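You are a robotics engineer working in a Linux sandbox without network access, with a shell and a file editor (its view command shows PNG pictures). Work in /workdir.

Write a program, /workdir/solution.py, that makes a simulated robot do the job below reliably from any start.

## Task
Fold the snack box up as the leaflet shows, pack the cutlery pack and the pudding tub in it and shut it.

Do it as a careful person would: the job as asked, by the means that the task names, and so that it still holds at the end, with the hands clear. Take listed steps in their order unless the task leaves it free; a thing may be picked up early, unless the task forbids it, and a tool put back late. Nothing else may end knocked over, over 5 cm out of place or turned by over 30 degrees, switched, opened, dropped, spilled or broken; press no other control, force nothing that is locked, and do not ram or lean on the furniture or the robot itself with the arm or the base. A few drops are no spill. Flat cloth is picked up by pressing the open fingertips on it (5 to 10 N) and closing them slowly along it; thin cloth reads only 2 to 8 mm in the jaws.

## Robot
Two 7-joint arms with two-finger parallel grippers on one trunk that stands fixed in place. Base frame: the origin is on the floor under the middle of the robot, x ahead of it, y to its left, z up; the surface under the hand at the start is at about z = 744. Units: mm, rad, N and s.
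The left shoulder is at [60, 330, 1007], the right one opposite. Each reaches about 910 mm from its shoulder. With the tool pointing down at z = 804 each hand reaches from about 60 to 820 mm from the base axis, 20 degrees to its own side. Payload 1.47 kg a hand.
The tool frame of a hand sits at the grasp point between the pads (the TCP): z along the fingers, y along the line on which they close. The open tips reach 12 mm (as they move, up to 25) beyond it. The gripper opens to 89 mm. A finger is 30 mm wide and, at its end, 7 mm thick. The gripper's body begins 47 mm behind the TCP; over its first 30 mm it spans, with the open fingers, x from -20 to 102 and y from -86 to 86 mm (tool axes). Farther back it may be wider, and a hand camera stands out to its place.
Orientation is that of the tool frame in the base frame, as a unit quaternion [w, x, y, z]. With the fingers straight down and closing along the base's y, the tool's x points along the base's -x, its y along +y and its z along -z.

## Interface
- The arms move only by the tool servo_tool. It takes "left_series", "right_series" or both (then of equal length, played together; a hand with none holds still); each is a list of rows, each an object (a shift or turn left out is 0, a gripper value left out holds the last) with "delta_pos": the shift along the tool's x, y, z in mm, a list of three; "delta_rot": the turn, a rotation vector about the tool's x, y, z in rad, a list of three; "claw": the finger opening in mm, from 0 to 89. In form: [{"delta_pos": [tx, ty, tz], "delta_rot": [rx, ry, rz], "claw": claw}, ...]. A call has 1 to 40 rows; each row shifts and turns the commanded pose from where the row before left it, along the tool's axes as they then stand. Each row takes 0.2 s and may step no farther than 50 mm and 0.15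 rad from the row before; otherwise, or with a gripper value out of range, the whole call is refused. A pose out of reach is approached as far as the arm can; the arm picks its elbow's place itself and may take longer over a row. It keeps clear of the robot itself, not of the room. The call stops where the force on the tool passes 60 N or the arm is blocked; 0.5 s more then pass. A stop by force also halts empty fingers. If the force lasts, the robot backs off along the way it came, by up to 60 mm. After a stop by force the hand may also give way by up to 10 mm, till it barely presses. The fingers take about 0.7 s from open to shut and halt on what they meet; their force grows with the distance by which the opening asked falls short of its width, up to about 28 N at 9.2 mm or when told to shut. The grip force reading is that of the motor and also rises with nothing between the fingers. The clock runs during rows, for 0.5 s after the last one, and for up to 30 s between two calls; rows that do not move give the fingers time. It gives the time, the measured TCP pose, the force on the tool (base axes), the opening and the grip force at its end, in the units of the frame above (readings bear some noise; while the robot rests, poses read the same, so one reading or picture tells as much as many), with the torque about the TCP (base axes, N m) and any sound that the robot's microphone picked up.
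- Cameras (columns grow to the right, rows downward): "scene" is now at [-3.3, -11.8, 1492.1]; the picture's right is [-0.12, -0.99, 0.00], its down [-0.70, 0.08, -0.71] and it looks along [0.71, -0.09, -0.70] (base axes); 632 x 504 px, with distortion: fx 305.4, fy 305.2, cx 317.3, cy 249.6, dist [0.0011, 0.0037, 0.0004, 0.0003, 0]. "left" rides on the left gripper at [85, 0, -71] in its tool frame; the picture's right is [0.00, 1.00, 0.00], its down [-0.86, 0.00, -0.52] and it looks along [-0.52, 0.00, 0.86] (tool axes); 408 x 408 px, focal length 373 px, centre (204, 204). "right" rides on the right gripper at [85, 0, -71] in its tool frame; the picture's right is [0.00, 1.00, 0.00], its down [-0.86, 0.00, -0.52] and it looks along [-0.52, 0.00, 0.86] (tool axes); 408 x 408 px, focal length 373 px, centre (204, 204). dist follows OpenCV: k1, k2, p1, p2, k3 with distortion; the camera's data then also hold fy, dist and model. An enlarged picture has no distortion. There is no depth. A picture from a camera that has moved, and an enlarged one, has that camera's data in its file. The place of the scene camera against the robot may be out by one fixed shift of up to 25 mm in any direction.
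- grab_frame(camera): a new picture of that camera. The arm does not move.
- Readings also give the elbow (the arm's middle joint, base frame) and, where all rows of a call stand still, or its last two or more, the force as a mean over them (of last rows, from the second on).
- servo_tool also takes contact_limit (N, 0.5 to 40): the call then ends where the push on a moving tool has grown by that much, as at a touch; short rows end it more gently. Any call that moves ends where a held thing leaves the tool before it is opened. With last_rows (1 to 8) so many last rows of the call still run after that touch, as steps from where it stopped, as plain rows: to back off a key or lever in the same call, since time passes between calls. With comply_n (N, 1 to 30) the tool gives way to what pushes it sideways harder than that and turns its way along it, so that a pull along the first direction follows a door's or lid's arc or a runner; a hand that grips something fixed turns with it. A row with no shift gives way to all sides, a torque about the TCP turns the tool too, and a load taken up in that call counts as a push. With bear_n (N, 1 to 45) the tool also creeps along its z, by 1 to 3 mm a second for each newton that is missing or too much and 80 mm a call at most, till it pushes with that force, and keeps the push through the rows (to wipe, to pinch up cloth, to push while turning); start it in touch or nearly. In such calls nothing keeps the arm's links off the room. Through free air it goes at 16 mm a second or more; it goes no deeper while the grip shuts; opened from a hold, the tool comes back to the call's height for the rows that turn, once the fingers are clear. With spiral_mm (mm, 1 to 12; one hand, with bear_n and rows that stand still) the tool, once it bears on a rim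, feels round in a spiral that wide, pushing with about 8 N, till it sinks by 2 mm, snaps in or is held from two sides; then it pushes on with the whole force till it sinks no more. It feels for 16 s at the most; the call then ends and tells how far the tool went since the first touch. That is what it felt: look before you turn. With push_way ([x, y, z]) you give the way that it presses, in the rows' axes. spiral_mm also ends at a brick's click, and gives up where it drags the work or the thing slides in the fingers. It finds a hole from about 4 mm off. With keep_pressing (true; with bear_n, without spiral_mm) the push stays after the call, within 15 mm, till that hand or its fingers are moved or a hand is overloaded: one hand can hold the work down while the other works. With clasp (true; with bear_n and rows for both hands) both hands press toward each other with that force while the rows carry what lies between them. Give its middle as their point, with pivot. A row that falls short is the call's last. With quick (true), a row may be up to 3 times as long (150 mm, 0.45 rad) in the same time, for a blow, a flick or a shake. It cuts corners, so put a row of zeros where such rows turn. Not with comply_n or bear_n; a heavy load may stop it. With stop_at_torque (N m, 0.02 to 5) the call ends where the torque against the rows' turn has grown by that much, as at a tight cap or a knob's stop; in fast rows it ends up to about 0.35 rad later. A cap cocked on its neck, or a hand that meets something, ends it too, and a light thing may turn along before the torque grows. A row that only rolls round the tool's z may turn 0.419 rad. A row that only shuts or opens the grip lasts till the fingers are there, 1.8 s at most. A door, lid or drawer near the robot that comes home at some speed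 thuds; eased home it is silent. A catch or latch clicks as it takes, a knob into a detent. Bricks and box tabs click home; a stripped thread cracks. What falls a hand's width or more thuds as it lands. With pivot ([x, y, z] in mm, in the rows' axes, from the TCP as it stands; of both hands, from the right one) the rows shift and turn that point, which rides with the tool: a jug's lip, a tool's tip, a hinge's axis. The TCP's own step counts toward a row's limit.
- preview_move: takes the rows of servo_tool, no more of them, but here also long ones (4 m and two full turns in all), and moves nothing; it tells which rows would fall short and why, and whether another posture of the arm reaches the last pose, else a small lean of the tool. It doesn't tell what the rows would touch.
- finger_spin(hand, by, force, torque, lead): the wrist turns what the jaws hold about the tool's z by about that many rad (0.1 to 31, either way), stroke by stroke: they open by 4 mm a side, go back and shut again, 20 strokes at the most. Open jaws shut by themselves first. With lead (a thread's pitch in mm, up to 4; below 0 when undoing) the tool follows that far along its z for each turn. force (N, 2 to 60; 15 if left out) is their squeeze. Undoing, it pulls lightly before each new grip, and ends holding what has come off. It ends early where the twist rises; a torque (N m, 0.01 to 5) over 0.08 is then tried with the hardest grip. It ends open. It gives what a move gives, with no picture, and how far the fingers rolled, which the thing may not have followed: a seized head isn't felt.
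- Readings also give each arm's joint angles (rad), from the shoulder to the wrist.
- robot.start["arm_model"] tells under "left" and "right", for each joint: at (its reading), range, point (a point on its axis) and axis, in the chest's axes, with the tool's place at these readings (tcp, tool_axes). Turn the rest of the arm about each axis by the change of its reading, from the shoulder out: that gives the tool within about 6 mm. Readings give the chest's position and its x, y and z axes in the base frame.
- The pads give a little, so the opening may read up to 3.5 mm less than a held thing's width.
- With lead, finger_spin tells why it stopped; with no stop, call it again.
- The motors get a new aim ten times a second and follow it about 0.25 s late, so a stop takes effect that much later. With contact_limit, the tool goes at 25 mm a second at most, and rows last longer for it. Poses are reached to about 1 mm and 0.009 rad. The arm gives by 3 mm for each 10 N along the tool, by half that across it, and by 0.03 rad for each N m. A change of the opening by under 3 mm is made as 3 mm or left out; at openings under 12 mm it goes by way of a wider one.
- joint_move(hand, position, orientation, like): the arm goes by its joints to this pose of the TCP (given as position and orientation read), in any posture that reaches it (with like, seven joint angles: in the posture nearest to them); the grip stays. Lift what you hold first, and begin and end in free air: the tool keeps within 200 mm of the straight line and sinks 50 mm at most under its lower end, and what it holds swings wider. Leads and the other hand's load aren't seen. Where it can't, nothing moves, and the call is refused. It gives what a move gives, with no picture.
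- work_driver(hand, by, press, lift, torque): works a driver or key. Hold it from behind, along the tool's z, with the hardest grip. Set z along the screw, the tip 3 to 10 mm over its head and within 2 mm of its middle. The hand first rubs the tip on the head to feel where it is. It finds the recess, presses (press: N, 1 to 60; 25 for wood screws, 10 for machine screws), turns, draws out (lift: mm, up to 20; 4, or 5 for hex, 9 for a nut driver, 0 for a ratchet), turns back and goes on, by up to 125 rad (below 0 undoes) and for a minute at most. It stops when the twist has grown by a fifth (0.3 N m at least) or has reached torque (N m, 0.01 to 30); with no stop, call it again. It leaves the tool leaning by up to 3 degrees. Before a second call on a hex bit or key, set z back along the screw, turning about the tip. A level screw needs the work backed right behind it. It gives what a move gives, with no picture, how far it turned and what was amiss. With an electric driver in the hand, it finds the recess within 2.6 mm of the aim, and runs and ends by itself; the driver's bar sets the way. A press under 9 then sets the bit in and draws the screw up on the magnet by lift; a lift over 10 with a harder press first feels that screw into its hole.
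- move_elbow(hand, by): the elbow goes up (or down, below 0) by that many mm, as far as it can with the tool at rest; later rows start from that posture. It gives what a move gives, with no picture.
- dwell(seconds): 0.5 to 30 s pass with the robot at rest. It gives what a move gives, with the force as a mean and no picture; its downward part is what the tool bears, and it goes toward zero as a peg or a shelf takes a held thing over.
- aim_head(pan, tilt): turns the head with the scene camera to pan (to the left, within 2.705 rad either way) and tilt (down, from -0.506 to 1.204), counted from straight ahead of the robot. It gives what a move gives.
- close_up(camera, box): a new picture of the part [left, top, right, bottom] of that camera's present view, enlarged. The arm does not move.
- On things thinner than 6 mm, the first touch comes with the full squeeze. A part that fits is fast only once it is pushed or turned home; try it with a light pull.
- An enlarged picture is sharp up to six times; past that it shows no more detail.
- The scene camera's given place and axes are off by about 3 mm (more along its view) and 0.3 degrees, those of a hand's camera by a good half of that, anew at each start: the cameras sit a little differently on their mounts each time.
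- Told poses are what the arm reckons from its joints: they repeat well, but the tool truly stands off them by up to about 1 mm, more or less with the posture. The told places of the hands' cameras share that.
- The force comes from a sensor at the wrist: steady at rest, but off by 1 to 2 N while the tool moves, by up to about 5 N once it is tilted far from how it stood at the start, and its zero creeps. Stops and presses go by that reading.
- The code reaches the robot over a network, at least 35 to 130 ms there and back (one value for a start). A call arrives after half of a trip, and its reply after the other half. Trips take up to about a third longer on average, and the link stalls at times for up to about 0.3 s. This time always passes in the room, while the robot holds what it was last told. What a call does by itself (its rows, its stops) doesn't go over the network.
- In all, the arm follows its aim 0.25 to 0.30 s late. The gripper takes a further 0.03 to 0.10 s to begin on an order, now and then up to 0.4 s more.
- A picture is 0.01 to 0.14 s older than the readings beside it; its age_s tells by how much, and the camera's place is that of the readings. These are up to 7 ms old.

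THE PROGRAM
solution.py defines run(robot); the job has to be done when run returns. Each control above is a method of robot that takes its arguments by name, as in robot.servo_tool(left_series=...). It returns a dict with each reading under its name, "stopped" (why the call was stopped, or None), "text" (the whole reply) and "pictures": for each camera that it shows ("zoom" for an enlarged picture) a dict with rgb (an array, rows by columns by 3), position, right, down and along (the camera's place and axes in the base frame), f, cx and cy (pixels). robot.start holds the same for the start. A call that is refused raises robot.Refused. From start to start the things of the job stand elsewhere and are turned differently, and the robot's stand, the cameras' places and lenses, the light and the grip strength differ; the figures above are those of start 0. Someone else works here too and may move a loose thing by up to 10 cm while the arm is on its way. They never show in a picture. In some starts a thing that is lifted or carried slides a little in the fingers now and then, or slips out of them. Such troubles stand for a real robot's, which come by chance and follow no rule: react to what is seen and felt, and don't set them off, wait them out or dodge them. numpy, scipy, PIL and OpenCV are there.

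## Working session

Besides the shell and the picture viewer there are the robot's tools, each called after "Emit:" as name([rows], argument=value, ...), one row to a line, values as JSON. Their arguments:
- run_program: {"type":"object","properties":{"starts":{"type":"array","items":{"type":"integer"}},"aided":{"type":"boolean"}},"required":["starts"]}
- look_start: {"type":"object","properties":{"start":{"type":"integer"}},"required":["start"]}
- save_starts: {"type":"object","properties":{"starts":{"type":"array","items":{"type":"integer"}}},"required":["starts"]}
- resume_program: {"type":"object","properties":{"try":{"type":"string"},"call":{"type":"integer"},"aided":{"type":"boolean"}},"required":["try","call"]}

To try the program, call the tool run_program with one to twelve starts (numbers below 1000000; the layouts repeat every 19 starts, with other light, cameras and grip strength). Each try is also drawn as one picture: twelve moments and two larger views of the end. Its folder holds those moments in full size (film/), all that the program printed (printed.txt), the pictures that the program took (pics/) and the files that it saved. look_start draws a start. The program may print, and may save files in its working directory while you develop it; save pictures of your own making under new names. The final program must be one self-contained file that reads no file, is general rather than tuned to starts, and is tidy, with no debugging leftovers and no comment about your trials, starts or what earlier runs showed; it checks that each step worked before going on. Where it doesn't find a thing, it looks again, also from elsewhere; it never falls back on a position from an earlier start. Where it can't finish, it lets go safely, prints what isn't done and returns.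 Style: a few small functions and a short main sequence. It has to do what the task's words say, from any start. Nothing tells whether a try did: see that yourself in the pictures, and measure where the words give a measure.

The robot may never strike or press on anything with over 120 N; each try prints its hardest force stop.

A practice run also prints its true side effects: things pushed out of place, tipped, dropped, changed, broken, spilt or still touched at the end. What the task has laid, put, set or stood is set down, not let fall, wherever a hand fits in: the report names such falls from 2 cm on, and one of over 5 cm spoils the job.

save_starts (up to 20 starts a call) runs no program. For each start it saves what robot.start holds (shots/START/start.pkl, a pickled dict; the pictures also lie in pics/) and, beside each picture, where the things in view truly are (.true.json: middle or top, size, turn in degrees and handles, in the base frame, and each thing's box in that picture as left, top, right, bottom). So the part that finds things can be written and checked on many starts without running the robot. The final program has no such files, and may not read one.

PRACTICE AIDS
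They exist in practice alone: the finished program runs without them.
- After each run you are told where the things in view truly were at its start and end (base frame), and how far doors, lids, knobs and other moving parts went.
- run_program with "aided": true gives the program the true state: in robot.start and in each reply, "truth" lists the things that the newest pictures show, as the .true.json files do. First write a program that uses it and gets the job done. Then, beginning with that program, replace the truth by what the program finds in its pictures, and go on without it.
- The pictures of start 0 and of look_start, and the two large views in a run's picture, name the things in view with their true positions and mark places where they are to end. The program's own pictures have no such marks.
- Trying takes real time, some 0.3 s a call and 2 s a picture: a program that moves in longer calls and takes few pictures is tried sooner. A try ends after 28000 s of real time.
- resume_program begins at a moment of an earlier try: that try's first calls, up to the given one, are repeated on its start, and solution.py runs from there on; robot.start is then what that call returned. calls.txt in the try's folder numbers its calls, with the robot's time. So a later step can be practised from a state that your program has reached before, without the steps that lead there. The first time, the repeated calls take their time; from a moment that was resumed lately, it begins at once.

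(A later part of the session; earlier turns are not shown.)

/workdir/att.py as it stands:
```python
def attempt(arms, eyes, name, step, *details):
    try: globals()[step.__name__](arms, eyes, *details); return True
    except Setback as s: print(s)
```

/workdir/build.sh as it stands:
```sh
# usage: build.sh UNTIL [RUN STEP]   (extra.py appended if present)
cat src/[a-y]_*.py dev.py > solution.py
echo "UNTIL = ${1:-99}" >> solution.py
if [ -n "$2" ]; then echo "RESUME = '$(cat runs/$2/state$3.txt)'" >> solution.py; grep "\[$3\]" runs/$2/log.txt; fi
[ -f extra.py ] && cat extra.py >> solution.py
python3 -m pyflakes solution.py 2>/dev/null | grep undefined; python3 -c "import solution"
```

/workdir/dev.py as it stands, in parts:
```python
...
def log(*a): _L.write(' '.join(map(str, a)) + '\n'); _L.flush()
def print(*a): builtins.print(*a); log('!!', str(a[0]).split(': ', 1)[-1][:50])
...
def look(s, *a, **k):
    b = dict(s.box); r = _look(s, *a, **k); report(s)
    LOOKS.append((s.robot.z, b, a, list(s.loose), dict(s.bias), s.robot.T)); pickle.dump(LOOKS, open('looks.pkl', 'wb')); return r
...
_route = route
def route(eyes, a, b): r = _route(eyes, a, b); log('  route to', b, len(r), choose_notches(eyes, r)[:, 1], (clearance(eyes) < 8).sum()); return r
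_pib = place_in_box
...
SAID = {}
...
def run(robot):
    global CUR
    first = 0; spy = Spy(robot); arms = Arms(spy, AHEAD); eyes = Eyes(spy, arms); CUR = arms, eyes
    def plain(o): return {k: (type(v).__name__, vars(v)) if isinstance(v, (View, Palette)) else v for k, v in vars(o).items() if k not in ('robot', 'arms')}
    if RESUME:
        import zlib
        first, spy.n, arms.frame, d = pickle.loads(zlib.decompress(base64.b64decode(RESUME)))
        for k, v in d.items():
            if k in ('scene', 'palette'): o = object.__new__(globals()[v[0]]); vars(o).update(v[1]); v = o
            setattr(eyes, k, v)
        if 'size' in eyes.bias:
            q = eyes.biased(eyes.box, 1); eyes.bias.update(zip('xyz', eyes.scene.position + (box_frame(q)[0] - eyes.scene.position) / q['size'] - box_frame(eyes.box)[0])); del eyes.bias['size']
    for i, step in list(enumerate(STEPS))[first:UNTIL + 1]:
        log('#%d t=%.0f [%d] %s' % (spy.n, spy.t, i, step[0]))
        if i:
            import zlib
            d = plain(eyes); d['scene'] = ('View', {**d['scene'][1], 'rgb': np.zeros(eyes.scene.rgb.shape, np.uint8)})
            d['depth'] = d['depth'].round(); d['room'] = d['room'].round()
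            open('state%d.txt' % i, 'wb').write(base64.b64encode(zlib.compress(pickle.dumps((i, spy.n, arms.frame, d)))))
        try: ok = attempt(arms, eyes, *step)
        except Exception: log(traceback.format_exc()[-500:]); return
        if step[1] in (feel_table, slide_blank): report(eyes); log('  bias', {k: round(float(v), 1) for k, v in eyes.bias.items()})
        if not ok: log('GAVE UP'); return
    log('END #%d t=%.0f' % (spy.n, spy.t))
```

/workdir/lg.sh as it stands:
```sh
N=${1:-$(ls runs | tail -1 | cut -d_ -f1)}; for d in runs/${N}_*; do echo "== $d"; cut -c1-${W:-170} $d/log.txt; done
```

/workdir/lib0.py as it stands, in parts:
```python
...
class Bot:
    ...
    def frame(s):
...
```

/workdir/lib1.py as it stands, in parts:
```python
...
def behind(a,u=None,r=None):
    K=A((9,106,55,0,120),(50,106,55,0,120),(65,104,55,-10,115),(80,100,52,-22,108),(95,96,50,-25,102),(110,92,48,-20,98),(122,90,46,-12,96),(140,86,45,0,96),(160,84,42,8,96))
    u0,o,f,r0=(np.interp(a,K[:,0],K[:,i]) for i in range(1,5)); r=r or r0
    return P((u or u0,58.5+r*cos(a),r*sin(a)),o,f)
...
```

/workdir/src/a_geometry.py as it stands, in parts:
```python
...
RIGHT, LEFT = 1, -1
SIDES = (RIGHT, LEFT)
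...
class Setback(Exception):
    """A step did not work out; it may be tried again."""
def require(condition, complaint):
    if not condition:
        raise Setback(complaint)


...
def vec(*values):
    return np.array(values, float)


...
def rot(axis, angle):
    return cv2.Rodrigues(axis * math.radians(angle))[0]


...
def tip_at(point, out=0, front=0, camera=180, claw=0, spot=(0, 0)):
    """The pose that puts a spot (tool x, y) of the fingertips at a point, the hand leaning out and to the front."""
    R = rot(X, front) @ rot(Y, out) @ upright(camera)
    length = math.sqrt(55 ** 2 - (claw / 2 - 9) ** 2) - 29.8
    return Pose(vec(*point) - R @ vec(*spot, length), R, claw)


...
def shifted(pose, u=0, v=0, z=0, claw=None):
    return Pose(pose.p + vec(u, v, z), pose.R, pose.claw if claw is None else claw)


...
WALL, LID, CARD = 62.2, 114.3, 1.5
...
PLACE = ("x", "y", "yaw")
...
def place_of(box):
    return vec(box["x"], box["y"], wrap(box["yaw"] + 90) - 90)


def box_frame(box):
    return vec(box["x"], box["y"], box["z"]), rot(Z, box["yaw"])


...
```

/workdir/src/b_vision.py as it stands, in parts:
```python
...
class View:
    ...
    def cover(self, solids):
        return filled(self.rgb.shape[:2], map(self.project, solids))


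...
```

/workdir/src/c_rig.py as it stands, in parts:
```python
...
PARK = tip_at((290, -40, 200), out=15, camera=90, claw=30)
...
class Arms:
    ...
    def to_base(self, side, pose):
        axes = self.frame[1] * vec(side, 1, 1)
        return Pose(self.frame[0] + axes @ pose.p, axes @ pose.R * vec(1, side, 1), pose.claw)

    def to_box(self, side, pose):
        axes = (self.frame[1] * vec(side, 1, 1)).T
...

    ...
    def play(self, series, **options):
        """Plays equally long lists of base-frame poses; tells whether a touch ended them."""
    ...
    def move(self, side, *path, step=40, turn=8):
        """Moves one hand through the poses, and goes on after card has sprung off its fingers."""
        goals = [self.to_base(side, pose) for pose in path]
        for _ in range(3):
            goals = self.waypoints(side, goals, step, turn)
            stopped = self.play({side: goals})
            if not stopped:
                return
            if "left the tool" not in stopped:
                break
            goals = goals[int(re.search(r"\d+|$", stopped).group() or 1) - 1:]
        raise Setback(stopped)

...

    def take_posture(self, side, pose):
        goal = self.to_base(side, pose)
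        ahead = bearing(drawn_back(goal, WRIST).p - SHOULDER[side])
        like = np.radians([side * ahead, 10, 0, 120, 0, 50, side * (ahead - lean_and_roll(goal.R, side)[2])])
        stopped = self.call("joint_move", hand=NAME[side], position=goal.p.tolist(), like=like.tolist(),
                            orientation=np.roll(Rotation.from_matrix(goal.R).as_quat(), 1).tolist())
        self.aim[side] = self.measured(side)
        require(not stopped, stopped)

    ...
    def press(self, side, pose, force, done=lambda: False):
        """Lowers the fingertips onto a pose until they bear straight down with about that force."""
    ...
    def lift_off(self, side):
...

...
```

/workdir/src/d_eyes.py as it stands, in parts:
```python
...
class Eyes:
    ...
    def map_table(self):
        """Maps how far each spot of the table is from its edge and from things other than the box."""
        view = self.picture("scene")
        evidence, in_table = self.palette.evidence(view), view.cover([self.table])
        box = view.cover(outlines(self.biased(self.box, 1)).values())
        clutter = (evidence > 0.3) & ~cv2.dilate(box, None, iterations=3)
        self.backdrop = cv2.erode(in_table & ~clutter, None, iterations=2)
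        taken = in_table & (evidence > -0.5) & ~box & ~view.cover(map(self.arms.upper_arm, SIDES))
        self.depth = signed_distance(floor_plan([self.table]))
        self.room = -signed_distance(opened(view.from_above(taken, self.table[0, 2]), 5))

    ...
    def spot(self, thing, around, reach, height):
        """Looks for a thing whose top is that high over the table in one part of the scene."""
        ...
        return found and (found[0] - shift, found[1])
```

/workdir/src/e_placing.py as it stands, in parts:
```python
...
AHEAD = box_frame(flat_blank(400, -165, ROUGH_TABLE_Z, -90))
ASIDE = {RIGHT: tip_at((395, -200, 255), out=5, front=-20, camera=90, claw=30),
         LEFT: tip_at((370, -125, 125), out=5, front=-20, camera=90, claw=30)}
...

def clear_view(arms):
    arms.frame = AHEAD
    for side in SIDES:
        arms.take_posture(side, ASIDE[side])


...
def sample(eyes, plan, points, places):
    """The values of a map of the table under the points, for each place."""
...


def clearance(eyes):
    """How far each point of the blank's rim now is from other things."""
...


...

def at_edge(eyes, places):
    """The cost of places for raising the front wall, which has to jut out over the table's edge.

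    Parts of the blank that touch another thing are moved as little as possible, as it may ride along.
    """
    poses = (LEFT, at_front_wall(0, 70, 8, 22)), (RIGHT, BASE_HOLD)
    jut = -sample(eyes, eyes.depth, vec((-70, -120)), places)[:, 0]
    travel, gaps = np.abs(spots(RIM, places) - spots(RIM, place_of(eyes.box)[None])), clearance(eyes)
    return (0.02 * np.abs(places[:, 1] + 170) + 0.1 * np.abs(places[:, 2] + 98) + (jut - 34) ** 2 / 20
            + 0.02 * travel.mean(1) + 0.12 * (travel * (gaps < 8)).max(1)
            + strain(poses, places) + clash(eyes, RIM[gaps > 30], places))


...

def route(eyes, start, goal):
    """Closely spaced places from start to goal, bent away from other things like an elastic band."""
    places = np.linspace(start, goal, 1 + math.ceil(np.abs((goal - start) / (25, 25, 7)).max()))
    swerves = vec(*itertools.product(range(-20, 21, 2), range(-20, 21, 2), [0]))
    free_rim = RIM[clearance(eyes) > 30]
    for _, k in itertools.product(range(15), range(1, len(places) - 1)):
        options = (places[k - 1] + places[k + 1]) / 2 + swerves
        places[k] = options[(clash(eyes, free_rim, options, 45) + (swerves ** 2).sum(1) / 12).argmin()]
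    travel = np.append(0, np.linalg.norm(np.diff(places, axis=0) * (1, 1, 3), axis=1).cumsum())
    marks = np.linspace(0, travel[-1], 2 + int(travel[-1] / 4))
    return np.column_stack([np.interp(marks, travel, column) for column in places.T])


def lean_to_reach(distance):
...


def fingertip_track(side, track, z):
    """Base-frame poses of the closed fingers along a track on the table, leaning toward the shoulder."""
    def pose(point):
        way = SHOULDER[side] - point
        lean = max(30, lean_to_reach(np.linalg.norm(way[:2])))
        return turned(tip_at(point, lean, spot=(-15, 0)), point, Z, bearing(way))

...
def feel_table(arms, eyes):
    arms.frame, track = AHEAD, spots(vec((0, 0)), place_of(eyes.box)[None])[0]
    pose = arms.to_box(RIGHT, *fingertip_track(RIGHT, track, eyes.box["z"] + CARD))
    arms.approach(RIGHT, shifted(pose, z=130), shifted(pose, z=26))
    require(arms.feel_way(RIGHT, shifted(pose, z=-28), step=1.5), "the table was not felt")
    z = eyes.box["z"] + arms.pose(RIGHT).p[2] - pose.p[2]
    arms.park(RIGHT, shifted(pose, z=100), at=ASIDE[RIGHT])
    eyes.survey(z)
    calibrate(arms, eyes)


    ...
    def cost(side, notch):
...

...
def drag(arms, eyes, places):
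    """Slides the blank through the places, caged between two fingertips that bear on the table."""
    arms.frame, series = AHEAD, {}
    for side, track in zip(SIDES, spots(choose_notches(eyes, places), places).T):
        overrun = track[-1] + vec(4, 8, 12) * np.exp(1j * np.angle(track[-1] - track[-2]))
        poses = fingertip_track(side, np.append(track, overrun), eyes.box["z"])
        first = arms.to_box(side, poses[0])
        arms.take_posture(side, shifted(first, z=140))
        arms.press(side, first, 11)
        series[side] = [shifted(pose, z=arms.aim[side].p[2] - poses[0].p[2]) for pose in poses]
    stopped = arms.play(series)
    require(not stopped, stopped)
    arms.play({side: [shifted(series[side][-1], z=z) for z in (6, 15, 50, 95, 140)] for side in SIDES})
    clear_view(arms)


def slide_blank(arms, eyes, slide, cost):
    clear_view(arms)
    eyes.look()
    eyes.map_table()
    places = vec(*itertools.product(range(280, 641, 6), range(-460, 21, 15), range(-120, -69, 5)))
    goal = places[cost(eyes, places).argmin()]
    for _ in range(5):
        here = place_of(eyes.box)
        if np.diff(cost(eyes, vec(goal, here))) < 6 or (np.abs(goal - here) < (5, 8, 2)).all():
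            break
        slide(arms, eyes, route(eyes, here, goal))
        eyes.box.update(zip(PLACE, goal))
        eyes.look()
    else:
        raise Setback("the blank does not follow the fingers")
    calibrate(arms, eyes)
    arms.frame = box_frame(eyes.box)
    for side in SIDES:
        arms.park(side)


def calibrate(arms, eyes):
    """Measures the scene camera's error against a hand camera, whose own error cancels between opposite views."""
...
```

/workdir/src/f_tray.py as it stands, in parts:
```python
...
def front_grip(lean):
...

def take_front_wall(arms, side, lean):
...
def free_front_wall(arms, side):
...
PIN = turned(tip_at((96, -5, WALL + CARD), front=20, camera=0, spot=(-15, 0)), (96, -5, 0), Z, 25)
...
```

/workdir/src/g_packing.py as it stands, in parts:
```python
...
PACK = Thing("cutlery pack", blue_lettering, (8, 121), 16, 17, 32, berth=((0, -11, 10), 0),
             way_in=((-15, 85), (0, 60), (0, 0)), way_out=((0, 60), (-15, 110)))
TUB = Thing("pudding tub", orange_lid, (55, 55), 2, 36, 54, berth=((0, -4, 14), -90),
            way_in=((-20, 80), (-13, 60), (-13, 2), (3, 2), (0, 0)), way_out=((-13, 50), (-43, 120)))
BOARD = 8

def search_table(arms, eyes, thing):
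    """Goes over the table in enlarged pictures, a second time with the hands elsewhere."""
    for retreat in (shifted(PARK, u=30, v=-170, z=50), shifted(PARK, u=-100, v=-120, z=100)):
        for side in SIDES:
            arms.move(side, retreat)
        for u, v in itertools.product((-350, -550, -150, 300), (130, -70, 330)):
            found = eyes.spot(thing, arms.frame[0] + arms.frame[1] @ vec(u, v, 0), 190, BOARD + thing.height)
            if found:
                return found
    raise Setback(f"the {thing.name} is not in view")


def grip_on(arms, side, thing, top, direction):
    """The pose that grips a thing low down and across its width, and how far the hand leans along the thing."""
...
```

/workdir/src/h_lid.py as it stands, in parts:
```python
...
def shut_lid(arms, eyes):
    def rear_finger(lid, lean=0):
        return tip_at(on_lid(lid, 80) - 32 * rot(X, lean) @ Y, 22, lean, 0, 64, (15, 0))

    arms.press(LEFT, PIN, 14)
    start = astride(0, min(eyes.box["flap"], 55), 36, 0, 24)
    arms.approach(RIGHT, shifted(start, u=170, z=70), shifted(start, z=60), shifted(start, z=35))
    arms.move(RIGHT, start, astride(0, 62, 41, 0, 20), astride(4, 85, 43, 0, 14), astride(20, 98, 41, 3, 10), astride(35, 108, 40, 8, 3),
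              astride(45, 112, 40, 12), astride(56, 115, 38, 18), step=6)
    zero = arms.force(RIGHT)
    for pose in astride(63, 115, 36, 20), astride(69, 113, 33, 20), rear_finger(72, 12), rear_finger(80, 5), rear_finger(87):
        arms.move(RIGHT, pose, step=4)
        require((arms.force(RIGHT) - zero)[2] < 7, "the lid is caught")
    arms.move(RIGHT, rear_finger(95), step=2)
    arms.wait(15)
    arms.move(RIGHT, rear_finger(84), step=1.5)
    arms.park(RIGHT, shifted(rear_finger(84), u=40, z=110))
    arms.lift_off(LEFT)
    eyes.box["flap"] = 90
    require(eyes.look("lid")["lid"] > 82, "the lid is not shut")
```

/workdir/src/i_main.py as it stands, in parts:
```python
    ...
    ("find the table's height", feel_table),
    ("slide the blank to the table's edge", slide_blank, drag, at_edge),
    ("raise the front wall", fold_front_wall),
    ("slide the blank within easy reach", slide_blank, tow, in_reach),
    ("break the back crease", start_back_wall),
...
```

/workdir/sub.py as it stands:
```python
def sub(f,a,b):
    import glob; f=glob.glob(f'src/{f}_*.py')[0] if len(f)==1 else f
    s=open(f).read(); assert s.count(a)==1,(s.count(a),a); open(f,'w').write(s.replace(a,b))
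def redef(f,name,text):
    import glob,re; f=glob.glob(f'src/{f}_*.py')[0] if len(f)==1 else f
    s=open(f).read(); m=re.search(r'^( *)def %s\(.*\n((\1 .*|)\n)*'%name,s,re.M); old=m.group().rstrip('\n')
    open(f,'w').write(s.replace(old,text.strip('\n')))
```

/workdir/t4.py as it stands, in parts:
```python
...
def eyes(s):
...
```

```bash
cd /workdir && cat > p.py <<'E'
from sub import *
import re
redef('c','park','''
    def parking(self, side):
        """A pose beside the box, not so near the robot that the elbow would stick out behind."""
        pose = self.to_base(side, PARK)
        return self.to_box(side, shifted(pose, max(0, 410 - pose.p[0])))

    def park(self, side, *path):
        self.move(side, *path, self.parking(side))
        self.take_posture(side, self.aim[side])
''')
sub('c','''    def take_posture(self, side, pose):
        goal = self.to_base(side, pose)
''','''    def take_posture(self, side, goal):
        """Goes to a base-frame pose by the joints, and ends with the elbow up."""
''')
s=open('src/e_placing.py').read()
s=re.sub(r'ASIDE = \{.*?\}','''ASIDE = {RIGHT: tip_at((200, -560, 1000), out=20, front=5, camera=0, claw=30),
         LEFT: tip_at((275, 205, 870), out=20, front=-5, camera=0, claw=30)}''',s,1,re.S)
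open('src/e_placing.py','w').write(s)
sub('e','''def clear_view(arms):
    arms.frame = AHEAD
''','''def clear_view(arms):
''')
sub('e',"    arms.park(RIGHT, shifted(pose, z=100), at=ASIDE[RIGHT])\n","    arms.move(RIGHT, shifted(pose, z=140))\n    arms.take_posture(RIGHT, ASIDE[RIGHT])\n")
sub('e',"""    arms.frame = AHEAD
    arms.park(RIGHT, at=ASIDE[RIGHT])
""","    arms.take_posture(RIGHT, ASIDE[RIGHT])\n")
sub('e',"""        first = arms.to_box(side, poses[0])
        arms.take_posture(side, shifted(first, z=140))
        arms.press(side, first, 11)
""","""        arms.take_posture(side, shifted(poses[0], z=140))
        arms.press(side, arms.to_box(side, poses[0]), 11)
""")
sub('e',"""        lean = max(30, lean_to_reach(np.linalg.norm(way[:2])))
""","""        lean = np.interp(np.linalg.norm(way[:2]), (400, 600, 810, 860), (12, 30, 30, 45))
""")
sub('e',"vec(4, 8, 12) * np.exp","vec(4, 7, 10) * np.exp")
sub('e','''def at_edge(eyes, places):''','''def jut(eyes, places):
    """How far the front wall juts out over the table's edge where it is lifted."""
    return -sample(eyes, eyes.depth, vec((-70, -120)), places)[:, 0]


def at_edge(eyes, places):''')
sub('e',"""    jut = -sample(eyes, eyes.depth, vec((-70, -120)), places)[:, 0]
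""","")
sub('e',"(jut - 34) ** 2 / 20","(jut(eyes, places) - 30) ** 2 / 20")
sub('e','"""The cost of places for raising the front wall, which has to jut out over the table\'s edge.','"""The cost of places for raising the front wall.')
redef('e','slide_blank','''
def best_place(arms, eyes, cost):
    clear_view(arms)
    eyes.look()
    eyes.map_table()
    places = vec(*itertools.product(range(280, 641, 6), range(-460, 21, 15), range(-120, -69, 5)))
    return places[cost(eyes, places).argmin()]


def slide_to_edge(arms, eyes):
    goal = best_place(arms, eyes, at_edge)
    for _ in range(4):
        here = place_of(eyes.box)
        if 17 < jut(eyes, here[None])[0] < 70 and (np.abs(goal - here) < (40, 40, 10)).all():
            return get_ready(arms, eyes)
        drag(arms, eyes, route(eyes, here, goal))
        eyes.box.update(zip(PLACE, goal))
        eyes.look()
    raise Setback("the blank does not follow the fingers")


def get_ready(arms, eyes):
    calibrate(arms, eyes)
    arms.frame = box_frame(eyes.box)
    for side in SIDES:
        arms.take_posture(side, arms.to_base(side, arms.parking(side)))
''')
sub('d',"""        taken = in_table & (evidence > -0.5) & ~box & ~view.cover(map(self.arms.upper_arm, SIDES))
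""","""        taken = in_table & (evidence > -0.5) & ~(box & (evidence > 0.1)) & ~view.cover(map(self.arms.upper_arm, SIDES))
""")
redef('f','tow','''
def hold_board(arms, eyes):
    """Holds the board down with the left hand, on the bare part between the pack and the tub."""
    (middle, direction), (tub, _) = (search_table(arms, eyes, thing) for thing in (PACK, TUB))
    across = rot(Z, direction) @ Y
    x, y, _ = middle + 55 * np.sign((tub - middle) @ across) * across
    pose, = fingertip_track(LEFT, [complex(x, y)], eyes.box["z"] + BOARD)
    arms.take_posture(LEFT, shifted(pose, z=140))
    arms.press(LEFT, arms.to_box(LEFT, pose), 4)


def tow(arms, eyes):
    """Slides the blank by its standing front wall to where both hands can work on it."""
    places = route(eyes, best_place(arms, eyes, in_reach))
    pinned, grips = clearance(eyes).min() < 5, []
    if pinned:
        hold_board(arms, eyes)
    arms.park(RIGHT)
    take_front_wall(arms, RIGHT, 6)
    for place in places[::-3][::-1]:
        eyes.box.update(zip(PLACE, place))
        arms.frame = box_frame(eyes.box)
        grips.append(arms.to_base(RIGHT, front_grip(6)))
    arms.move(RIGHT, *(arms.to_box(RIGHT, grip) for grip in grips), step=15, turn=4)
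    free_front_wall(arms, RIGHT)
    if pinned:
        arms.lift_off(LEFT)
    clear_view(arms)
    require(np.abs(place_of(eyes.look()) - places[-1]).max() < 15, "the blank did not follow the hand")
    get_ready(arms, eyes)
''')
sub('e','''def route(eyes, start, goal):
    """Closely spaced places from start to goal, bent away from other things like an elastic band."""
''','''def route(eyes, goal):
    """Closely spaced places that lead the blank to the goal, bent away from other things like an elastic band."""
    start = place_of(eyes.box)
''')
sub('e',"route(eyes, here, goal)","route(eyes, goal)")
sub('i','slide_blank, drag, at_edge','slide_to_edge'); sub('i','slide_blank, tow, in_reach','tow')
redef('g','search_table','''
def search_table(arms, eyes, thing):
    """Goes over the table in enlarged pictures, again with the hands elsewhere if they hide the thing."""
    for raised in (False, True):
        for side in SIDES:
            high = arms.to_base(side, shifted(arms.parking(side), u=-100, v=-30, z=120))
            arms.take_posture(side, high if raised else ASIDE[side])
        for u, v in itertools.product((-350, -550, -150, 300), (130, -70, 330)):
            found = eyes.spot(thing, arms.frame[0] + arms.frame[1] @ vec(u, v, 0), 190, BOARD + thing.height)
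            if found:
                return found
    raise Setback(f"the {thing.name} is not in view")
''')
sub('dev.py',"def route(eyes, a, b): r = _route(eyes, a, b)","def route(eyes, b): r = _route(eyes, b)")
sub('dev.py',"if step[1] in (feel_table, slide_blank)","if i in (4,)")
sub('dev.py',"""    log(o)
_look""","""    if o[:18] != SAID.get('o', '')[:18] or '=' in o and o[-12:] != SAID['o'][-12:]: log(o)
    SAID['o'] = o
_look""")
E
python3 p.py; cat att.py - > extra.py <<'E'
VERBOSE=('shut_lid',)
E
sh build.sh 99 071_start3 17
```

```text
#373 t=832 [17] shut the lid/workdir/p.py:19: DeprecationWarning: 'count' is passed as positional argument
  s=re.sub(r'ASIDE = \{.*?\}','''ASIDE = {RIGHT: tip_at((200, -560, 1000), out=20, front=5, camera=0, claw=30),
```

Emit:
resume_program(try="071_start3", call=373, aided=true)

```text
start 3: the program ran to its end; ended at 855 s after 10 calls; force stops 0; side effects: snack box lid is still touched; snack box flap is still touched; snack box left side is still touched; snack box left roll is still touched; snack box left inner is still touched; picture: runs/072_start3/film.png
truly, at the start (base frame, mm): snack box middle [547.0, -224.0, 734.0], turned -104.0 degrees; cutlery pack middle [583.0, 107.0, 750.0], turned -34.0 degrees; snack box inside top [551.0, -225.0, 735.0], turned -104.0 degrees; pudding tub middle [720.0, 110.0, 759.0], turned -122.0 degrees; snack box right front ear middle [432.0, -324.0, 734.0], turned to -0.0 degrees (shut 90.0, open 0.0); snack box front wall middle [461.0, -203.0, 734.0], turned to 0.0 degrees (shut 90.0, open 0.0); snack box right outer wall middle [516.0, -352.0, 734.0], turned to -0.0 degrees (shut 90.0, open 0.0); snack box right wall top middle [508.0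, -385.0, 734.0], turned to -0.0 degrees (shut 90.0, open 0.0); snack box right inner wall middle [500.0, -416.0, 734.0], turned to 0.0 degrees (shut 90.0, open 0.0); white kitchen board middle [634.0, 123.0, 737.0], turned -122.0 degrees; snack box left front ear middle [492.0, -82.0, 734.0], turned to -0.0 degrees (shut 90.0, open 0.0); snack box right back ear middle [603.0, -366.0, 734.0], turned to 0.0 degrees (shut 90.0, open 0.0); snack box left inner wall middle [595.0, -32.0, 734.0], turned to 0.0 degrees (shut 90.0, open 0.0); snack box back wall middle [634.0, -245.0, 734.0], turned to -0.0 degrees (shut 90.0, open 0.0); snack box left wall top middle [587.0, -64.0, 734.0], turned to 0.0 degrees (shut 90.0, open 0.0); snack box left outer wall middle [579.0, -96.0, 734.0], turned to -0.0 degrees (shut 90.0, open 0.0)
truly, at the end (base frame, mm): snack box middle [522.0, -206.0, 734.0], turned -101.0 degrees; cutlery pack middle [562.0, -214.0, 744.0], turned -102.0 degrees; snack box inside top [526.0, -207.0, 735.0], turned -101.0 degrees; pudding tub middle [518.0, -206.0, 753.0], turned -114.0 degrees; snack box tuck flap middle [508.0, -203.0, 871.0], turned to 113.7 degrees (shut 90.0, open 0.0); snack box left wall top middle [541.0, -109.0, 797.0], turned to 89.4 degrees (shut 90.0, open 0.0); snack box left lid wing middle [551.0, -124.0, 835.0], turned to 107.1 degrees (shut 90.0, open 0.0); snack box left outer wall middle [542.0, -107.0, 766.0], turned to 89.6 degrees (shut 90.0, open 0.0); snack box left inner wall middle [541.0, -112.0, 766.0], turned to 90.0 degrees (shut 90.0, open 0.0); snack box left front ear middle [509.0, -103.0, 764.0], turned to 89.5 degrees (shut 90.0, open 0.0); snack box lid middle [553.0, -212.0, 845.0], turned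 to 35.2 degrees (shut 90.0, open 0.0); snack box left back ear middle [575.0, -116.0, 765.0], turned to 89.5 degrees (shut 90.0, open 0.0); snack box right lid wing middle [516.0, -297.0, 834.0], turned to 95.3 degrees (shut 90.0, open 0.0); snack box front wall middle [464.0, -194.0, 765.0], turned to 89.4 degrees (shut 90.0, open 0.0); snack box back wall middle [581.0, -218.0, 766.0], turned to 86.6 degrees (shut 90.0, open 0.0); snack box right wall top middle [503.0, -303.0, 797.0], turned to 88.4 degrees (shut 90.0, open 0.0)
truly, parts that move: snack box right front ear turns from 90 (shut) to 0 (open) degrees: -0 at the start, -12.9 to 161.8 on the way, 89.5 at the end; snack box front wall turns from 90 (shut) to 0 (open) degrees: 0 at the start, 0 to 144.2 on the way, 89.4 at the end; snack box right outer wall turns from 90 (shut) to 0 (open) degrees: -0 at the start, -0 to 90.7 on the way, 89.6 at the end; snack box right wall top turns from 90 (shut) to 0 (open) degrees: -0 at the start, -0 to 100.8 on the way, 88.4 at the end; snack box right inner wall turns from 90 (shut) to 0 (open) degrees: 0 at the start, 0 to 105 on the way, 90.9 at the end; snack box left front ear turns from 90 (shut) to 0 (open) degrees: -0 at the start, -12.9 to 161.6 on the way, 89.5 at the end; snack box right back ear turns from 90 (shut) to 0 (open) degrees: 0 at the start, -21.1 to 156.1 on the way, 89.5 at the end; snack box left inner wall turns from 90 (shut) to 0 (open) degrees: 0 at the start, -0.2 to 105.8 on the way, 90 at the end
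the right hand fell short
```

```bash
cd /workdir; sh lg.sh; tail -3 runs/072*/calls.txt | cut -c1-400
```

```text
== runs/072_start3
#373 t=0 [17] shut the lid
   #374 +4 l@109.9,1.3,77.4 r F-0.3,0.3,-0.1 l F0.1,-0.4,1.4 front=89 back=90 flap=60 Rt=88 Rw=95 Lo=90 Lt=89 Li=90 Lfe=90 Lbe=90 Lw=96
   #375 +4 l@107.6,1.8,70.0 r F-0.2,0.5,0.1 l F-0.5,-2.1,5.9 lid=8
   #376 +4 l@107.1,1.0,68.4 r F-0.2,0.3,0.2 l F0.1,-3.9,8.7 back=87 lid=10
   #377 +4 l@106.4,-0.6,66.3 r F-0.3,0.7,0.0 l F0.3,-4.4,10.5 back=85 lid=12 Lw=98
   #378 +4 l@106.3,-1.5,65.2 r F-0.2,0.3,-0.2 l F-0.1,-3.8,11.5
   #379 +4 l@106.3,-1.7,65.1 r F-0.1,0.1,0.1 l F-0.7,-1.8,12.4
   #380 +4 l@106.1,-1.8,64.8 r F-0.3,0.5,-0.1 l F1.2,-3.2,15.4
   #381 +6 r@-34.3,58.3,241.5 r F0.0,-0.2,-0.2 l F1.2,-3.3,15.3
  stop#382 shut_lid+7 stopped in row 23 (right hand): the held thing left the tool; the commanded pose is now th
   #382 +7 r@-34.2,11.2,164.8 r F0.6,0.5,1.0 l F-0.4,0.1,2.6 back=91 flap=100
   #383 +7 r@-33.9,-6.9,131.8 r F3.3,10.9,37.7 l F2.2,-3.6,2.1 back=87 lid=35 flap=114 Lw=107
!! the right hand fell short
GAVE UP
381 846.1 s servo_tool
382 851.5 s servo_tool
383 855.1 s servo_tool
```

```bash
cd /workdir && ls runs/072_start3/film; python3 -c "
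from PIL import Image
i=Image.open('runs/072_start3/film.png'); print(i.size); w,h=i.size; i.crop((0,int(h*.55),w,h)).save('m.png')"
```

```text
00_0s.png
01_25s.png
02_66s.png
03_97s.png
04_130s.png
05_190s.png
06_255s.png
07_357s.png
08_450s.png
09_558s.png
10_777s.png
11_855s.png
(1280, 1000)
```

View /workdir/m.png

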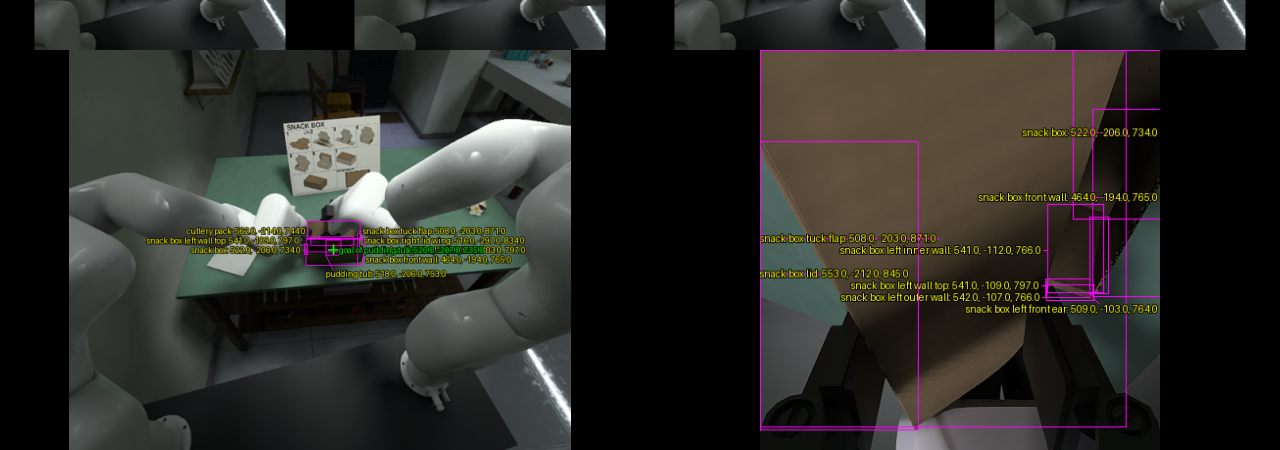

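```bash
cd /workdir && grep -n "^def " lib1_good.py | tr '\n' ' '; sed -n '/^def pin/,/^def /p;/^def close/,$p;/^def shut/,$p' lib1_good.py | cut -c1-220 | head -50
```

```text
3:def P(point,out=0,fwd=0,cam=180,w=0,spot=(0,0)): 6:def about(pose,pivot,axis,deg): 8:def shift(pose,u=0,v=0,z=0,w=None): return pose[0]+A(u,v,z),pose[1],pose[2] if w is None else w 9:def W(b,s,pose): 11:def mv(b,s,*poses,tag=None,**kw): 16:def grip(b,s,w): 18:def press(b,s,pose,force=13): 25:def unpress(b,s,pose): 27:def snap(b,half=260): b.zoom(b.O+A(0,0,40),half) 28:def joints(b): print('   J',b.last['left_joint angles'],b.last['right_joint angles']) 31:def front_wall(b): 51:def back_wall1(b): 63:def need(b,name,lo): 65:def wait(b,t): b.note(b.r.dwell(seconds=t)) 66:def behind(a,u=None,r=None): 70:def back_wall2(b,peak=150): 76:def ear_point(g,a,r=42,h=33,wall=82): 78:def ears(b,s): 86:def holding(lean): return about(P((42,-58.5,20),out=30),(0,-58.5,0),X,lean) 87:def side(b,s,pivot,tilt): 99:def nudge(b): 103:def roll(b,s): 113:def sides(b): 120:def world(p,R,w): return A(*p)-R@A(0,0,tipz(w)),R,w 121:def unW(b,s,g): 123:def pack(b): 141:def hold_front(b,s): 143:def free_front(b,s): grip(b,s,24); mv(b,s,shift(holding(3),v=-6,z=55,w=24),shift(PARK,v=-80)) 144:def flap(b): 149:def wing(b,s): 155:def on_lid(lid,r=41): return A(0,58.5,62.7)+r*A(0,-sin(lid),cos(lid))+.75*A(0,cos(lid),sin(lid)) 156:def on_flap(lid,flap,s=41): return on_lid(lid,115)+s*A(0,-sin(lid+flap),cos(lid+flap)) 157:def pin_pose(v=-5): return P((97,v,63),4,25,0,0,(-15,0)) 158:def pin(b,s,force=8): 165:def unpin(b,s): g=pin_pose(); mv(b,s,shift(g,z=14),step=5); mv(b,s,shift(g,u=15,z=40),shift(g,u=130,v=-30,z=90)) 166:def astride(lid,flap,s,tilt,gap=0): 169:def shut(b,s=1): 177:def crease(b): 184:def push(b): 189:def lid(b): def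 pin_pose(v=-5): return P((97,v,63),4,25,0,0,(-15,0))
def pin(b,s,force=8):
def shut(b,s=1):
    g=astride(0,60,44,0,20); repose(b,s,shift(g,u=200,z=80)); mv(b,s,shift(g,z=70),shift(g,z=35),g)
    for k in((4,85,43,0,14),(20,98,41,3,10),(35,108,40,8,3),(45,112,40,12),(56,115,38,18),(63,115,36,20),(69,113,33,20)):
        mv(b,s,astride(*k),step=6,tag=str(k))
    snap(b,200)
    def top(lid,r,w,t): return P(on_lid(lid,r)-w/2*A(0,cos(t),sin(t))-20*X,22,t,0,w,(15,0))
    mv(b,s,top(72,80,60,12),top(80,80,65,5),top(86,80,65,0),step=4,contact_limit=12,tag='86'); snap(b,200)
    mv(b,s,top(89,80,65,0),step=2,tag='89');mv(b,s,top(91,80,65,0),step=2,tag='91');mv(b,s,top(93,80,65,0),step=2,tag='93');mv(b,s,top(97,80,65,0),step=2,tag='97'); wait(b,15); mv(b,s,top(84,80,65,0),step=1); mv(b,s,shif
def crease(b):
    def jaw(a,back): p=on_flap(0,a,40)+A(45,2,0); w=LV+back-p[1]; return P(p+w/2*Y,30,0,180,w,(-15,0))
    path=[jaw(60,14),jaw(85,14),jaw(105,12),jaw(120,4),jaw(140,2),jaw(160,2),jaw(175,1)]
    repose(b,1,shift(path[0],u=150,z=60)); mv(b,1,shift(path[0],z=30),path[0])
    for p in path[1:]: mv(b,1,p,step=6,tag='cr')
    grip(b,1,0); wait(b,30); b.show('flat'); snap(b,200)
    mv(b,1,*path[5::-1],step=4,tag='rest'); mv(b,1,shift(path[0],u=100,z=40)); wait(b,10); b.show('later')
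def push(b):
    def top(lid,t): return P(on_lid(lid,85)+2*Y,15,t,180,0,(-15,-7))
    repose(b,1,shift(top(0,-20),u=200,v=20,z=80)); mv(b,1,shift(top(0,-20),v=25,z=60),shift(top(0,-20),v=15))
    for k in((10,-15),(30,0),(50,5),(60,8),(70,10),(80,10),(88,10),(91,10)): mv(b,1,top(*k),step=6,tag=str(k))
    snap(b,200); wait(b,15); mv(b,1,top(80,10),step=2); mv(b,1,shift(top(80,10),z=80),PARK,tag='up')
def lid(b):
    flap(b); crease(b); wing(b,1); free_front(b,-1); hold_front(b,1); wing(b,-1); free_front(b,1); snap(b); print('t',b.last['t'],b.frame())
    pin(b,1); unpin(b,1); print(b.frame()); pin(b,-1,12); snap(b,200); push(b); unpin(b,-1); wait(b,20); snap(b,130); b.said={}; b.show('end')
```

```bash
cd /workdir && cat > p.py <<'E'
from sub import *
sub('h',"    arms.press(LEFT, PIN, 14)\n","    arms.press(LEFT, tip_at((97, -15, WALL + CARD), 7, 25, camera=0, spot=(-15, 0)), 12)\n")
sub('c',"""        goals = [self.to_base(side, pose) for pose in path]
""","""        goals, other = [self.to_base(side, pose) for pose in path], self.aim[-side]
""")
sub('c',"""                break
            goals = goals[""","""                break
            self.play({-side: [other]})
            goals = goals[""")
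sub('h','min(eyes.box["flap"], 55)','52')
E
python3 p.py; cat att.py - > extra.py <<'E'
VERBOSE=('shut_lid',)
E
sh build.sh 99 071_start3 17
```

```text
#373 t=832 [17] shut the lid
```

Emit:
resume_program(try="071_start3", call=373, aided=true)

```text
start 3: the program ran to its end; ended at 892 s after 23 calls; force stops 0; side effects: none; picture: runs/073_start3/film.png
truly, at the start (base frame, mm): snack box middle [547.0, -224.0, 734.0], turned -104.0 degrees; cutlery pack middle [583.0, 107.0, 750.0], turned -34.0 degrees; snack box inside top [551.0, -225.0, 735.0], turned -104.0 degrees; pudding tub middle [720.0, 110.0, 759.0], turned -122.0 degrees; snack box right front ear middle [432.0, -324.0, 734.0], turned to -0.0 degrees (shut 90.0, open 0.0); snack box front wall middle [461.0, -203.0, 734.0], turned to 0.0 degrees (shut 90.0, open 0.0); snack box right outer wall middle [516.0, -352.0, 734.0], turned to -0.0 degrees (shut 90.0, open 0.0); snack box right wall top middle [508.0, -385.0, 734.0], turned to -0.0 degrees (shut 90.0, open 0.0); snack box right inner wall middle [500.0, -416.0, 734.0], turned to 0.0 degrees (shut 90.0, open 0.0); white kitchen board middle [634.0, 123.0, 737.0], turned -122.0 degrees; snack box left front ear middle [492.0, -82.0, 734.0], turned to -0.0 degrees (shut 90.0, open 0.0); snack box right back ear middle [603.0, -366.0, 734.0], turned to 0.0 degrees (shut 90.0, open 0.0); snack box left inner wall middle [595.0, -32.0, 734.0], turned to 0.0 degrees (shut 90.0, open 0.0); snack box back wall middle [634.0, -245.0, 734.0], turned to -0.0 degrees (shut 90.0, open 0.0); snack box left wall top middle [587.0, -64.0, 734.0], turned to 0.0 degrees (shut 90.0, open 0.0); snack box left outer wall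 middle [579.0, -96.0, 734.0], turned to -0.0 degrees (shut 90.0, open 0.0)
truly, at the end (base frame, mm): snack box middle [521.0, -206.0, 734.0], turned -101.0 degrees; white kitchen board middle [634.0, 123.0, 737.0], turned -122.0 degrees; snack box left wall top middle [539.0, -109.0, 797.0], turned to 88.8 degrees (shut 90.0, open 0.0); snack box right wall top middle [503.0, -303.0, 797.0], turned to 88.4 degrees (shut 90.0, open 0.0); snack box left outer wall middle [539.0, -107.0, 766.0], turned to 89.6 degrees (shut 90.0, open 0.0); snack box right outer wall middle [502.0, -305.0, 766.0], turned to 89.6 degrees (shut 90.0, open 0.0); snack box left inner wall middle [539.0, -112.0, 766.0], turned to 90.5 degrees (shut 90.0, open 0.0); snack box left lid wing middle [537.0, -117.0, 771.0], turned to 95.5 degrees (shut 90.0, open 0.0); snack box right inner wall middle [503.0, -300.0, 766.0], turned to 90.9 degrees (shut 90.0, open 0.0); snack box right lid wing middle [504.0, -295.0, 771.0], turned to 95.3 degrees (shut 90.0, open 0.0); snack box lid middle [521.0, -206.0, 794.0], turned to 91.0 degrees (shut 90.0, open 0.0); snack box front wall middle [463.0, -195.0, 765.0], turned to 89.4 degrees (shut 90.0, open 0.0); snack box tuck flap middle [465.0, -195.0, 764.0], turned to 88.6 degrees (shut 90.0, open 0.0); snack box back wall middle [578.0, -217.0, 766.0], turned to 91.0 degrees (shut 90.0, open 0.0)
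truly, parts that move: snack box right front ear turns from 90 (shut) to 0 (open) degrees: -0 at the start, -0 to -0 on the way, -0 at the end; snack box front wall turns from 90 (shut) to 0 (open) degrees: 0 at the start, 0 to 89.4 on the way, 89.4 at the end; snack box right outer wall turns from 90 (shut) to 0 (open) degrees: -0 at the start, -0 to 89.6 on the way, 89.6 at the end; snack box right wall top turns from 90 (shut) to 0 (open) degrees: -0 at the start, -0 to 88.4 on the way, 88.4 at the end; snack box right inner wall turns from 90 (shut) to 0 (open) degrees: 0 at the start, 0 to 90.9 on the way, 90.9 at the end; snack box left front ear turns from 90 (shut) to 0 (open) degrees: -0 at the start, -0 to -0 on the way, -0 at the end; snack box right back ear turns from 90 (shut) to 0 (open) degrees: 0 at the start, 0 to 0 on the way, 0 at the end; snack box left inner wall turns from 90 (shut) to 0 (open) degrees: 0 at the start, 0 to 90.5 on the way, 90.5 at the end
the lid is not shut
```

```bash
cd /workdir; sh lg.sh; cat att.py - > extra.py <<'E'
VERBOSE=('roll_side',); PICS=tuple('roll_side+%d'%i for i in (11,12,15,19,23))
E
sh build.sh 10 071_start15 9
```

```text
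== runs/073_start3
#373 t=0 [17] shut the lid
   #374 +4 l@112.1,-14.2,75.9 r F-0.2,0.1,0.0 l F0.0,-0.4,1.4 front=89 back=90 flap=60 Ro=90 Rt=88 Ri=91 Rw=95 Lo=90 Lt=89 Li=90 Lw=96
   #375 +4 l@112.1,-13.6,65.2 r F0.0,0.3,-0.1 l F0.0,-0.4,1.5
   #376 +4 l@111.0,-13.4,63.7 r F-0.1,0.4,-0.1 l F0.2,-2.0,5.4
   #377 +4 l@110.9,-13.4,63.3 r F-0.0,0.2,0.3 l F1.3,-3.3,10.1
   #378 +4 l@111.7,-13.5,63.3 r F-0.1,0.4,0.0 l F0.2,-0.5,10.4
   #379 +4 l@111.0,-13.4,63.0 r F-0.1,0.3,0.2 l F0.4,-0.9,11.6
   #380 +4 l@110.8,-13.4,62.9 r F0.1,0.2,-0.2 l F0.3,-1.7,12.9
   #381 +6 r@-34.2,56.8,239.1 r F0.1,0.0,0.2 l F0.4,-1.8,12.9
   #382 +7 r@-34.1,-23.4,103.7 r F1.3,-1.4,3.0 l F0.4,-1.5,12.9 lid=53 flap=116
   #383 +11 r@-34.3,-26.8,93.8 r F1.4,-2.0,4.1 l F0.2,-1.4,12.6 lid=63 flap=113
   #384 +11 r@-33.8,-27.8,85.2 r F1.3,-1.5,0.9 l F0.2,-1.4,12.7 lid=69
   #385 +11 r@-34.3,-49.2,87.3 r F-0.4,2.6,0.7 l F0.6,-1.6,12.9 flap=103
   #386 +11 r@-34.3,-52.4,79.9 r F0.2,-0.8,1.6 l F0.5,-1.7,12.9 lid=78 flap=99
   #387 +11 r@-34.5,-53.4,73.8 r F0.4,0.4,1.7 l F0.4,-1.8,12.9 lid=85 flap=94
   #388 +13 r@-34.8,-50.7,65.5 r F0.1,0.5,5.7 l F0.3,-1.4,12.6 lid=91 flap=89
   #389 +14 r F0.5,0.3,5.5 l F0.4,-1.3,12.8
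   #390 +15 r@-34.4,-53.2,77.7 r F-0.2,0.3,-0.3 l F0.5,-1.4,12.9
   #391 +16 r@289.9,-41.3,199.5 r F-0.3,0.4,0.3 l F0.1,-1.2,12.6
   #392 +16 r F0.1,0.2,0.2 l F0.2,-1.5,12.8
   #393 +17 l@111.1,-12.9,74.8 r F0.0,-0.2,0.2 l F0.1,-0.5,1.2
   #394 +17 l@289.7,-40.8,199.9 r F0.2,-0.2,0.5 l F-0.7,-0.8,1.0
   #395 +17 r F-0.1,0.1,0.0 l F-0.3,-0.5,0.8
  box 521 -206 -100.8 err 0.2 0.4 -0.1 z-0.3 lid=70/91 flap=90/89 Rw=75/95 Lw=100/96
!! the lid is not shut
GAVE UP
#175 t=454 [9] lock the right wall
```

Emit:
resume_program(try="071_start15", call=175, aided=true)

```text
start 15: the program ran to its end; ended at 529 s after 53 calls; force stops 0; side effects: none; picture: runs/074_start15/film.png
truly, at the start (base frame, mm): snack box middle [568.0, -64.0, 751.0], turned -82.0 degrees; cutlery pack middle [631.0, 383.0, 766.0], turned -27.0 degrees; snack box inside top [572.0, -63.0, 752.0], turned -82.0 degrees; pudding tub middle [767.0, 402.0, 776.0], turned -115.0 degrees; snack box front wall middle [479.0, -76.0, 751.0], turned to 0.0 degrees (shut 90.0, open 0.0); snack box left front ear middle [464.0, 48.0, 751.0], turned to -0.0 degrees (shut 90.0, open 0.0); white kitchen board middle [679.0, 405.0, 754.0], turned -115.0 degrees; snack box right front ear middle [497.0, -199.0, 751.0], turned to -0.0 degrees (shut 90.0, open 0.0); snack box left outer wall middle [550.0, 67.0, 751.0], turned to -0.0 degrees (shut 90.0, open 0.0); snack box left wall top middle [545.0, 100.0, 751.0], turned to 0.0 degrees (shut 90.0, open 0.0); snack box left inner wall middle [541.0, 133.0, 751.0], turned to 0.0 degrees (shut 90.0, open 0.0); snack box right outer wall middle [586.0, -194.0, 751.0], turned to 0.0 degrees (shut 90.0, open 0.0); snack box back wall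 middle [656.0, -51.0, 751.0], turned to -0.0 degrees (shut 90.0, open 0.0); snack box right wall top middle [590.0, -227.0, 751.0], turned to 0.0 degrees (shut 90.0, open 0.0); snack box left back ear middle [638.0, 72.0, 751.0], turned to 0.0 degrees (shut 90.0, open 0.0); snack box right inner wall middle [595.0, -260.0, 751.0], turned to 0.0 degrees (shut 90.0, open 0.0)
truly, at the end (base frame, mm): snack box middle [568.0, -35.0, 751.0], turned -101.0 degrees; cutlery pack middle [631.0, 383.0, 766.0], turned -27.0 degrees; snack box inside top [572.0, -36.0, 752.0], turned -101.0 degrees; pudding tub middle [767.0, 402.0, 776.0], turned -115.0 degrees; snack box left inner wall middle [600.0, 133.0, 817.0], turned to 1.3 degrees (shut 90.0, open 0.0); snack box left lid wing middle [657.0, 66.0, 871.0], turned to 0.5 degrees (shut 90.0, open 0.0); snack box right lid wing middle [615.0, -162.0, 871.0], turned to -1.3 degrees (shut 90.0, open 0.0); snack box left wall top middle [596.0, 111.0, 794.0], turned to 1.3 degrees (shut 90.0, open 0.0); snack box right wall top middle [550.0, -132.0, 813.0], turned to 76.5 degrees (shut 90.0, open 0.0); snack box left outer wall middle [591.0, 87.0, 772.0], turned to 42.5 degrees (shut 90.0, open 0.0); snack box right front ear middle [517.0, -126.0, 781.0], turned to 89.5 degrees (shut 90.0, open 0.0); snack box right outer wall middle [550.0, -135.0, 782.0], turned to 89.4 degrees (shut 90.0, open 0.0); white kitchen board middle [679.0, 405.0, 754.0], turned -115.0 degrees; snack box left front ear middle [552.0, 65.0, 781.0], turned to 96.2 degrees (shut 90.0, open 0.0); snack box right inner wall middle [551.0, -127.0, 783.0], turned to 97.6 degrees (shut 90.0, open 0.0); snack box left back ear middle [621.0, 56.0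, 782.0], turned to 86.9 degrees (shut 90.0, open 0.0)
truly, parts that move: snack box front wall turns from 90 (shut) to 0 (open) degrees: 0 at the start, 0 to 144.8 on the way, 86.9 at the end; snack box left front ear turns from 90 (shut) to 0 (open) degrees: -0 at the start, -13.9 to 161.7 on the way, 96.2 at the end; snack box right front ear turns from 90 (shut) to 0 (open) degrees: -0 at the start, -13.9 to 158.4 on the way, 89.5 at the end; snack box left outer wall turns from 90 (shut) to 0 (open) degrees: -0 at the start, -0 to 79.8 on the way, 42.5 at the end; snack box left wall top turns from 90 (shut) to 0 (open) degrees: 0 at the start, -0.5 to 6.3 on the way, 1.3 at the end; snack box left inner wall turns from 90 (shut) to 0 (open) degrees: 0 at the start, -0.5 to 5.8 on the way, 1.3 at the end; snack box right outer wall turns from 90 (shut) to 0 (open) degrees: 0 at the start, 0 to 90.6 on the way, 89.4 at the end; snack box back wall turns from 90 (shut) to 0 (open) degrees: -0 at the start, -0 to 92.3 on the way, 85.1 at the end
the tabs did not click
```

```bash
cd /workdir; sh lg.sh
```

```text
== runs/074_start15
#175 t=0 [9] lock the right wall
   #186 +10 r@226.8,-18.8,57.4 r F-0.1,-0.1,0.0 l F-0.0,-0.6,0.3 front=87 back=84 Ro=43 Rfe=94 Rbe=89 Lo=42 Lfe=96 Lbe=87
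   #187 +11 r@134.5,-17.0,103.2 r F0.3,-0.3,0.1 l F0.2,-0.1,0.3 Ro=78 Rt=4 Ri=4
   #189 +12 r@82.2,-16.8,73.1 r F0.3,-0.3,1.0 l F0.8,-0.7,0.4 Ro=91 Rt=73 Ri=12 Rbe=92
   #191 +15 r@82.8,-17.0,63.4 r F0.1,0.0,1.6 l F-0.2,-0.4,0.4 Rt=86
   #193 +15 r@83.1,-17.4,51.6 r F0.9,0.6,1.9 l F0.9,-1.1,0.9 Rt=91 Ri=23
   #195 +15 r@83.3,-17.6,36.6 r F0.2,-0.4,1.7 l F0.3,-0.8,0.3 Rt=98 Ri=35
   #197 +15 r@86.0,-17.1,23.9 r F-0.3,-0.5,1.4 l F-0.5,-0.0,0.4 back=86 Rt=102 Ri=44 Rfe=92 Rbe=90
   #199 +15 r@91.0,-17.5,22.1 r F-1.1,-0.2,1.7 l F-0.6,-0.5,0.3 Ri=56
   #201 +15 r@95.5,-17.5,22.1 r F-3.0,0.2,0.5 l F-2.4,-0.5,0.3 Rt=91 Ri=76 Rfe=90
   #203 +18 r@96.9,-17.3,21.4 r F-2.0,-1.0,4.8 l F-2.9,0.1,0.4 Rt=81 Ri=92
   #204 +19 r@96.9,-17.4,21.4 r F-2.0,-1.0,4.7 l F-2.9,-0.4,0.5
   #206 +20 r@97.4,-17.7,21.5 r F-0.1,-0.2,0.0 l F0.1,-0.2,0.4 Rt=76 Ri=99
   #207 +21 r@98.3,-48.5,105.2 r F-0.2,-0.4,-0.2 l F-0.0,-0.2,0.3
   #208 +22 r@169.9,-48.2,155.1 r F-0.3,-0.4,-0.1 l F0.2,-0.0,0.4
   #209 +23 r@100.3,1.1,80.1 r F-0.2,-0.2,0.4 l F-0.1,-0.4,0.3
   #211 +23 r@101.1,2.0,67.6 r F-0.4,-0.2,0.1 l F-0.0,-0.6,0.3
   #213 +23 r@100.4,2.3,65.3 r F0.9,-1.3,3.5 l F-0.2,0.2,0.1
   #215 +23 r@99.5,1.6,64.7 r F1.4,-3.8,9.3 l F0.1,0.7,0.3 Ri=97
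   #217 +23 r@99.6,1.6,64.6 r F0.7,-2.2,14.4 l F1.6,-0.7,0.4
   #219 +23 r@99.6,1.6,64.4 r F2.2,-2.6,18.7 l F2.2,-0.5,0.4
   #221 +23 r@99.5,1.6,64.4 r F2.9,-3.7,24.3 l F2.4,-0.4,0.4
   #223 +24 r@100.7,2.3,76.2 r F-0.1,-0.2,0.0 l F-0.2,-0.4,0.3
   #224 +24 r@291.5,-39.6,199.9 r F-0.2,-0.0,0.1 l F0.3,-1.1,1.3
   #225 +24 r F-0.2,-0.5,0.2 l F-0.1,-0.4,0.3
!! the tabs did not click
GAVE UP
```

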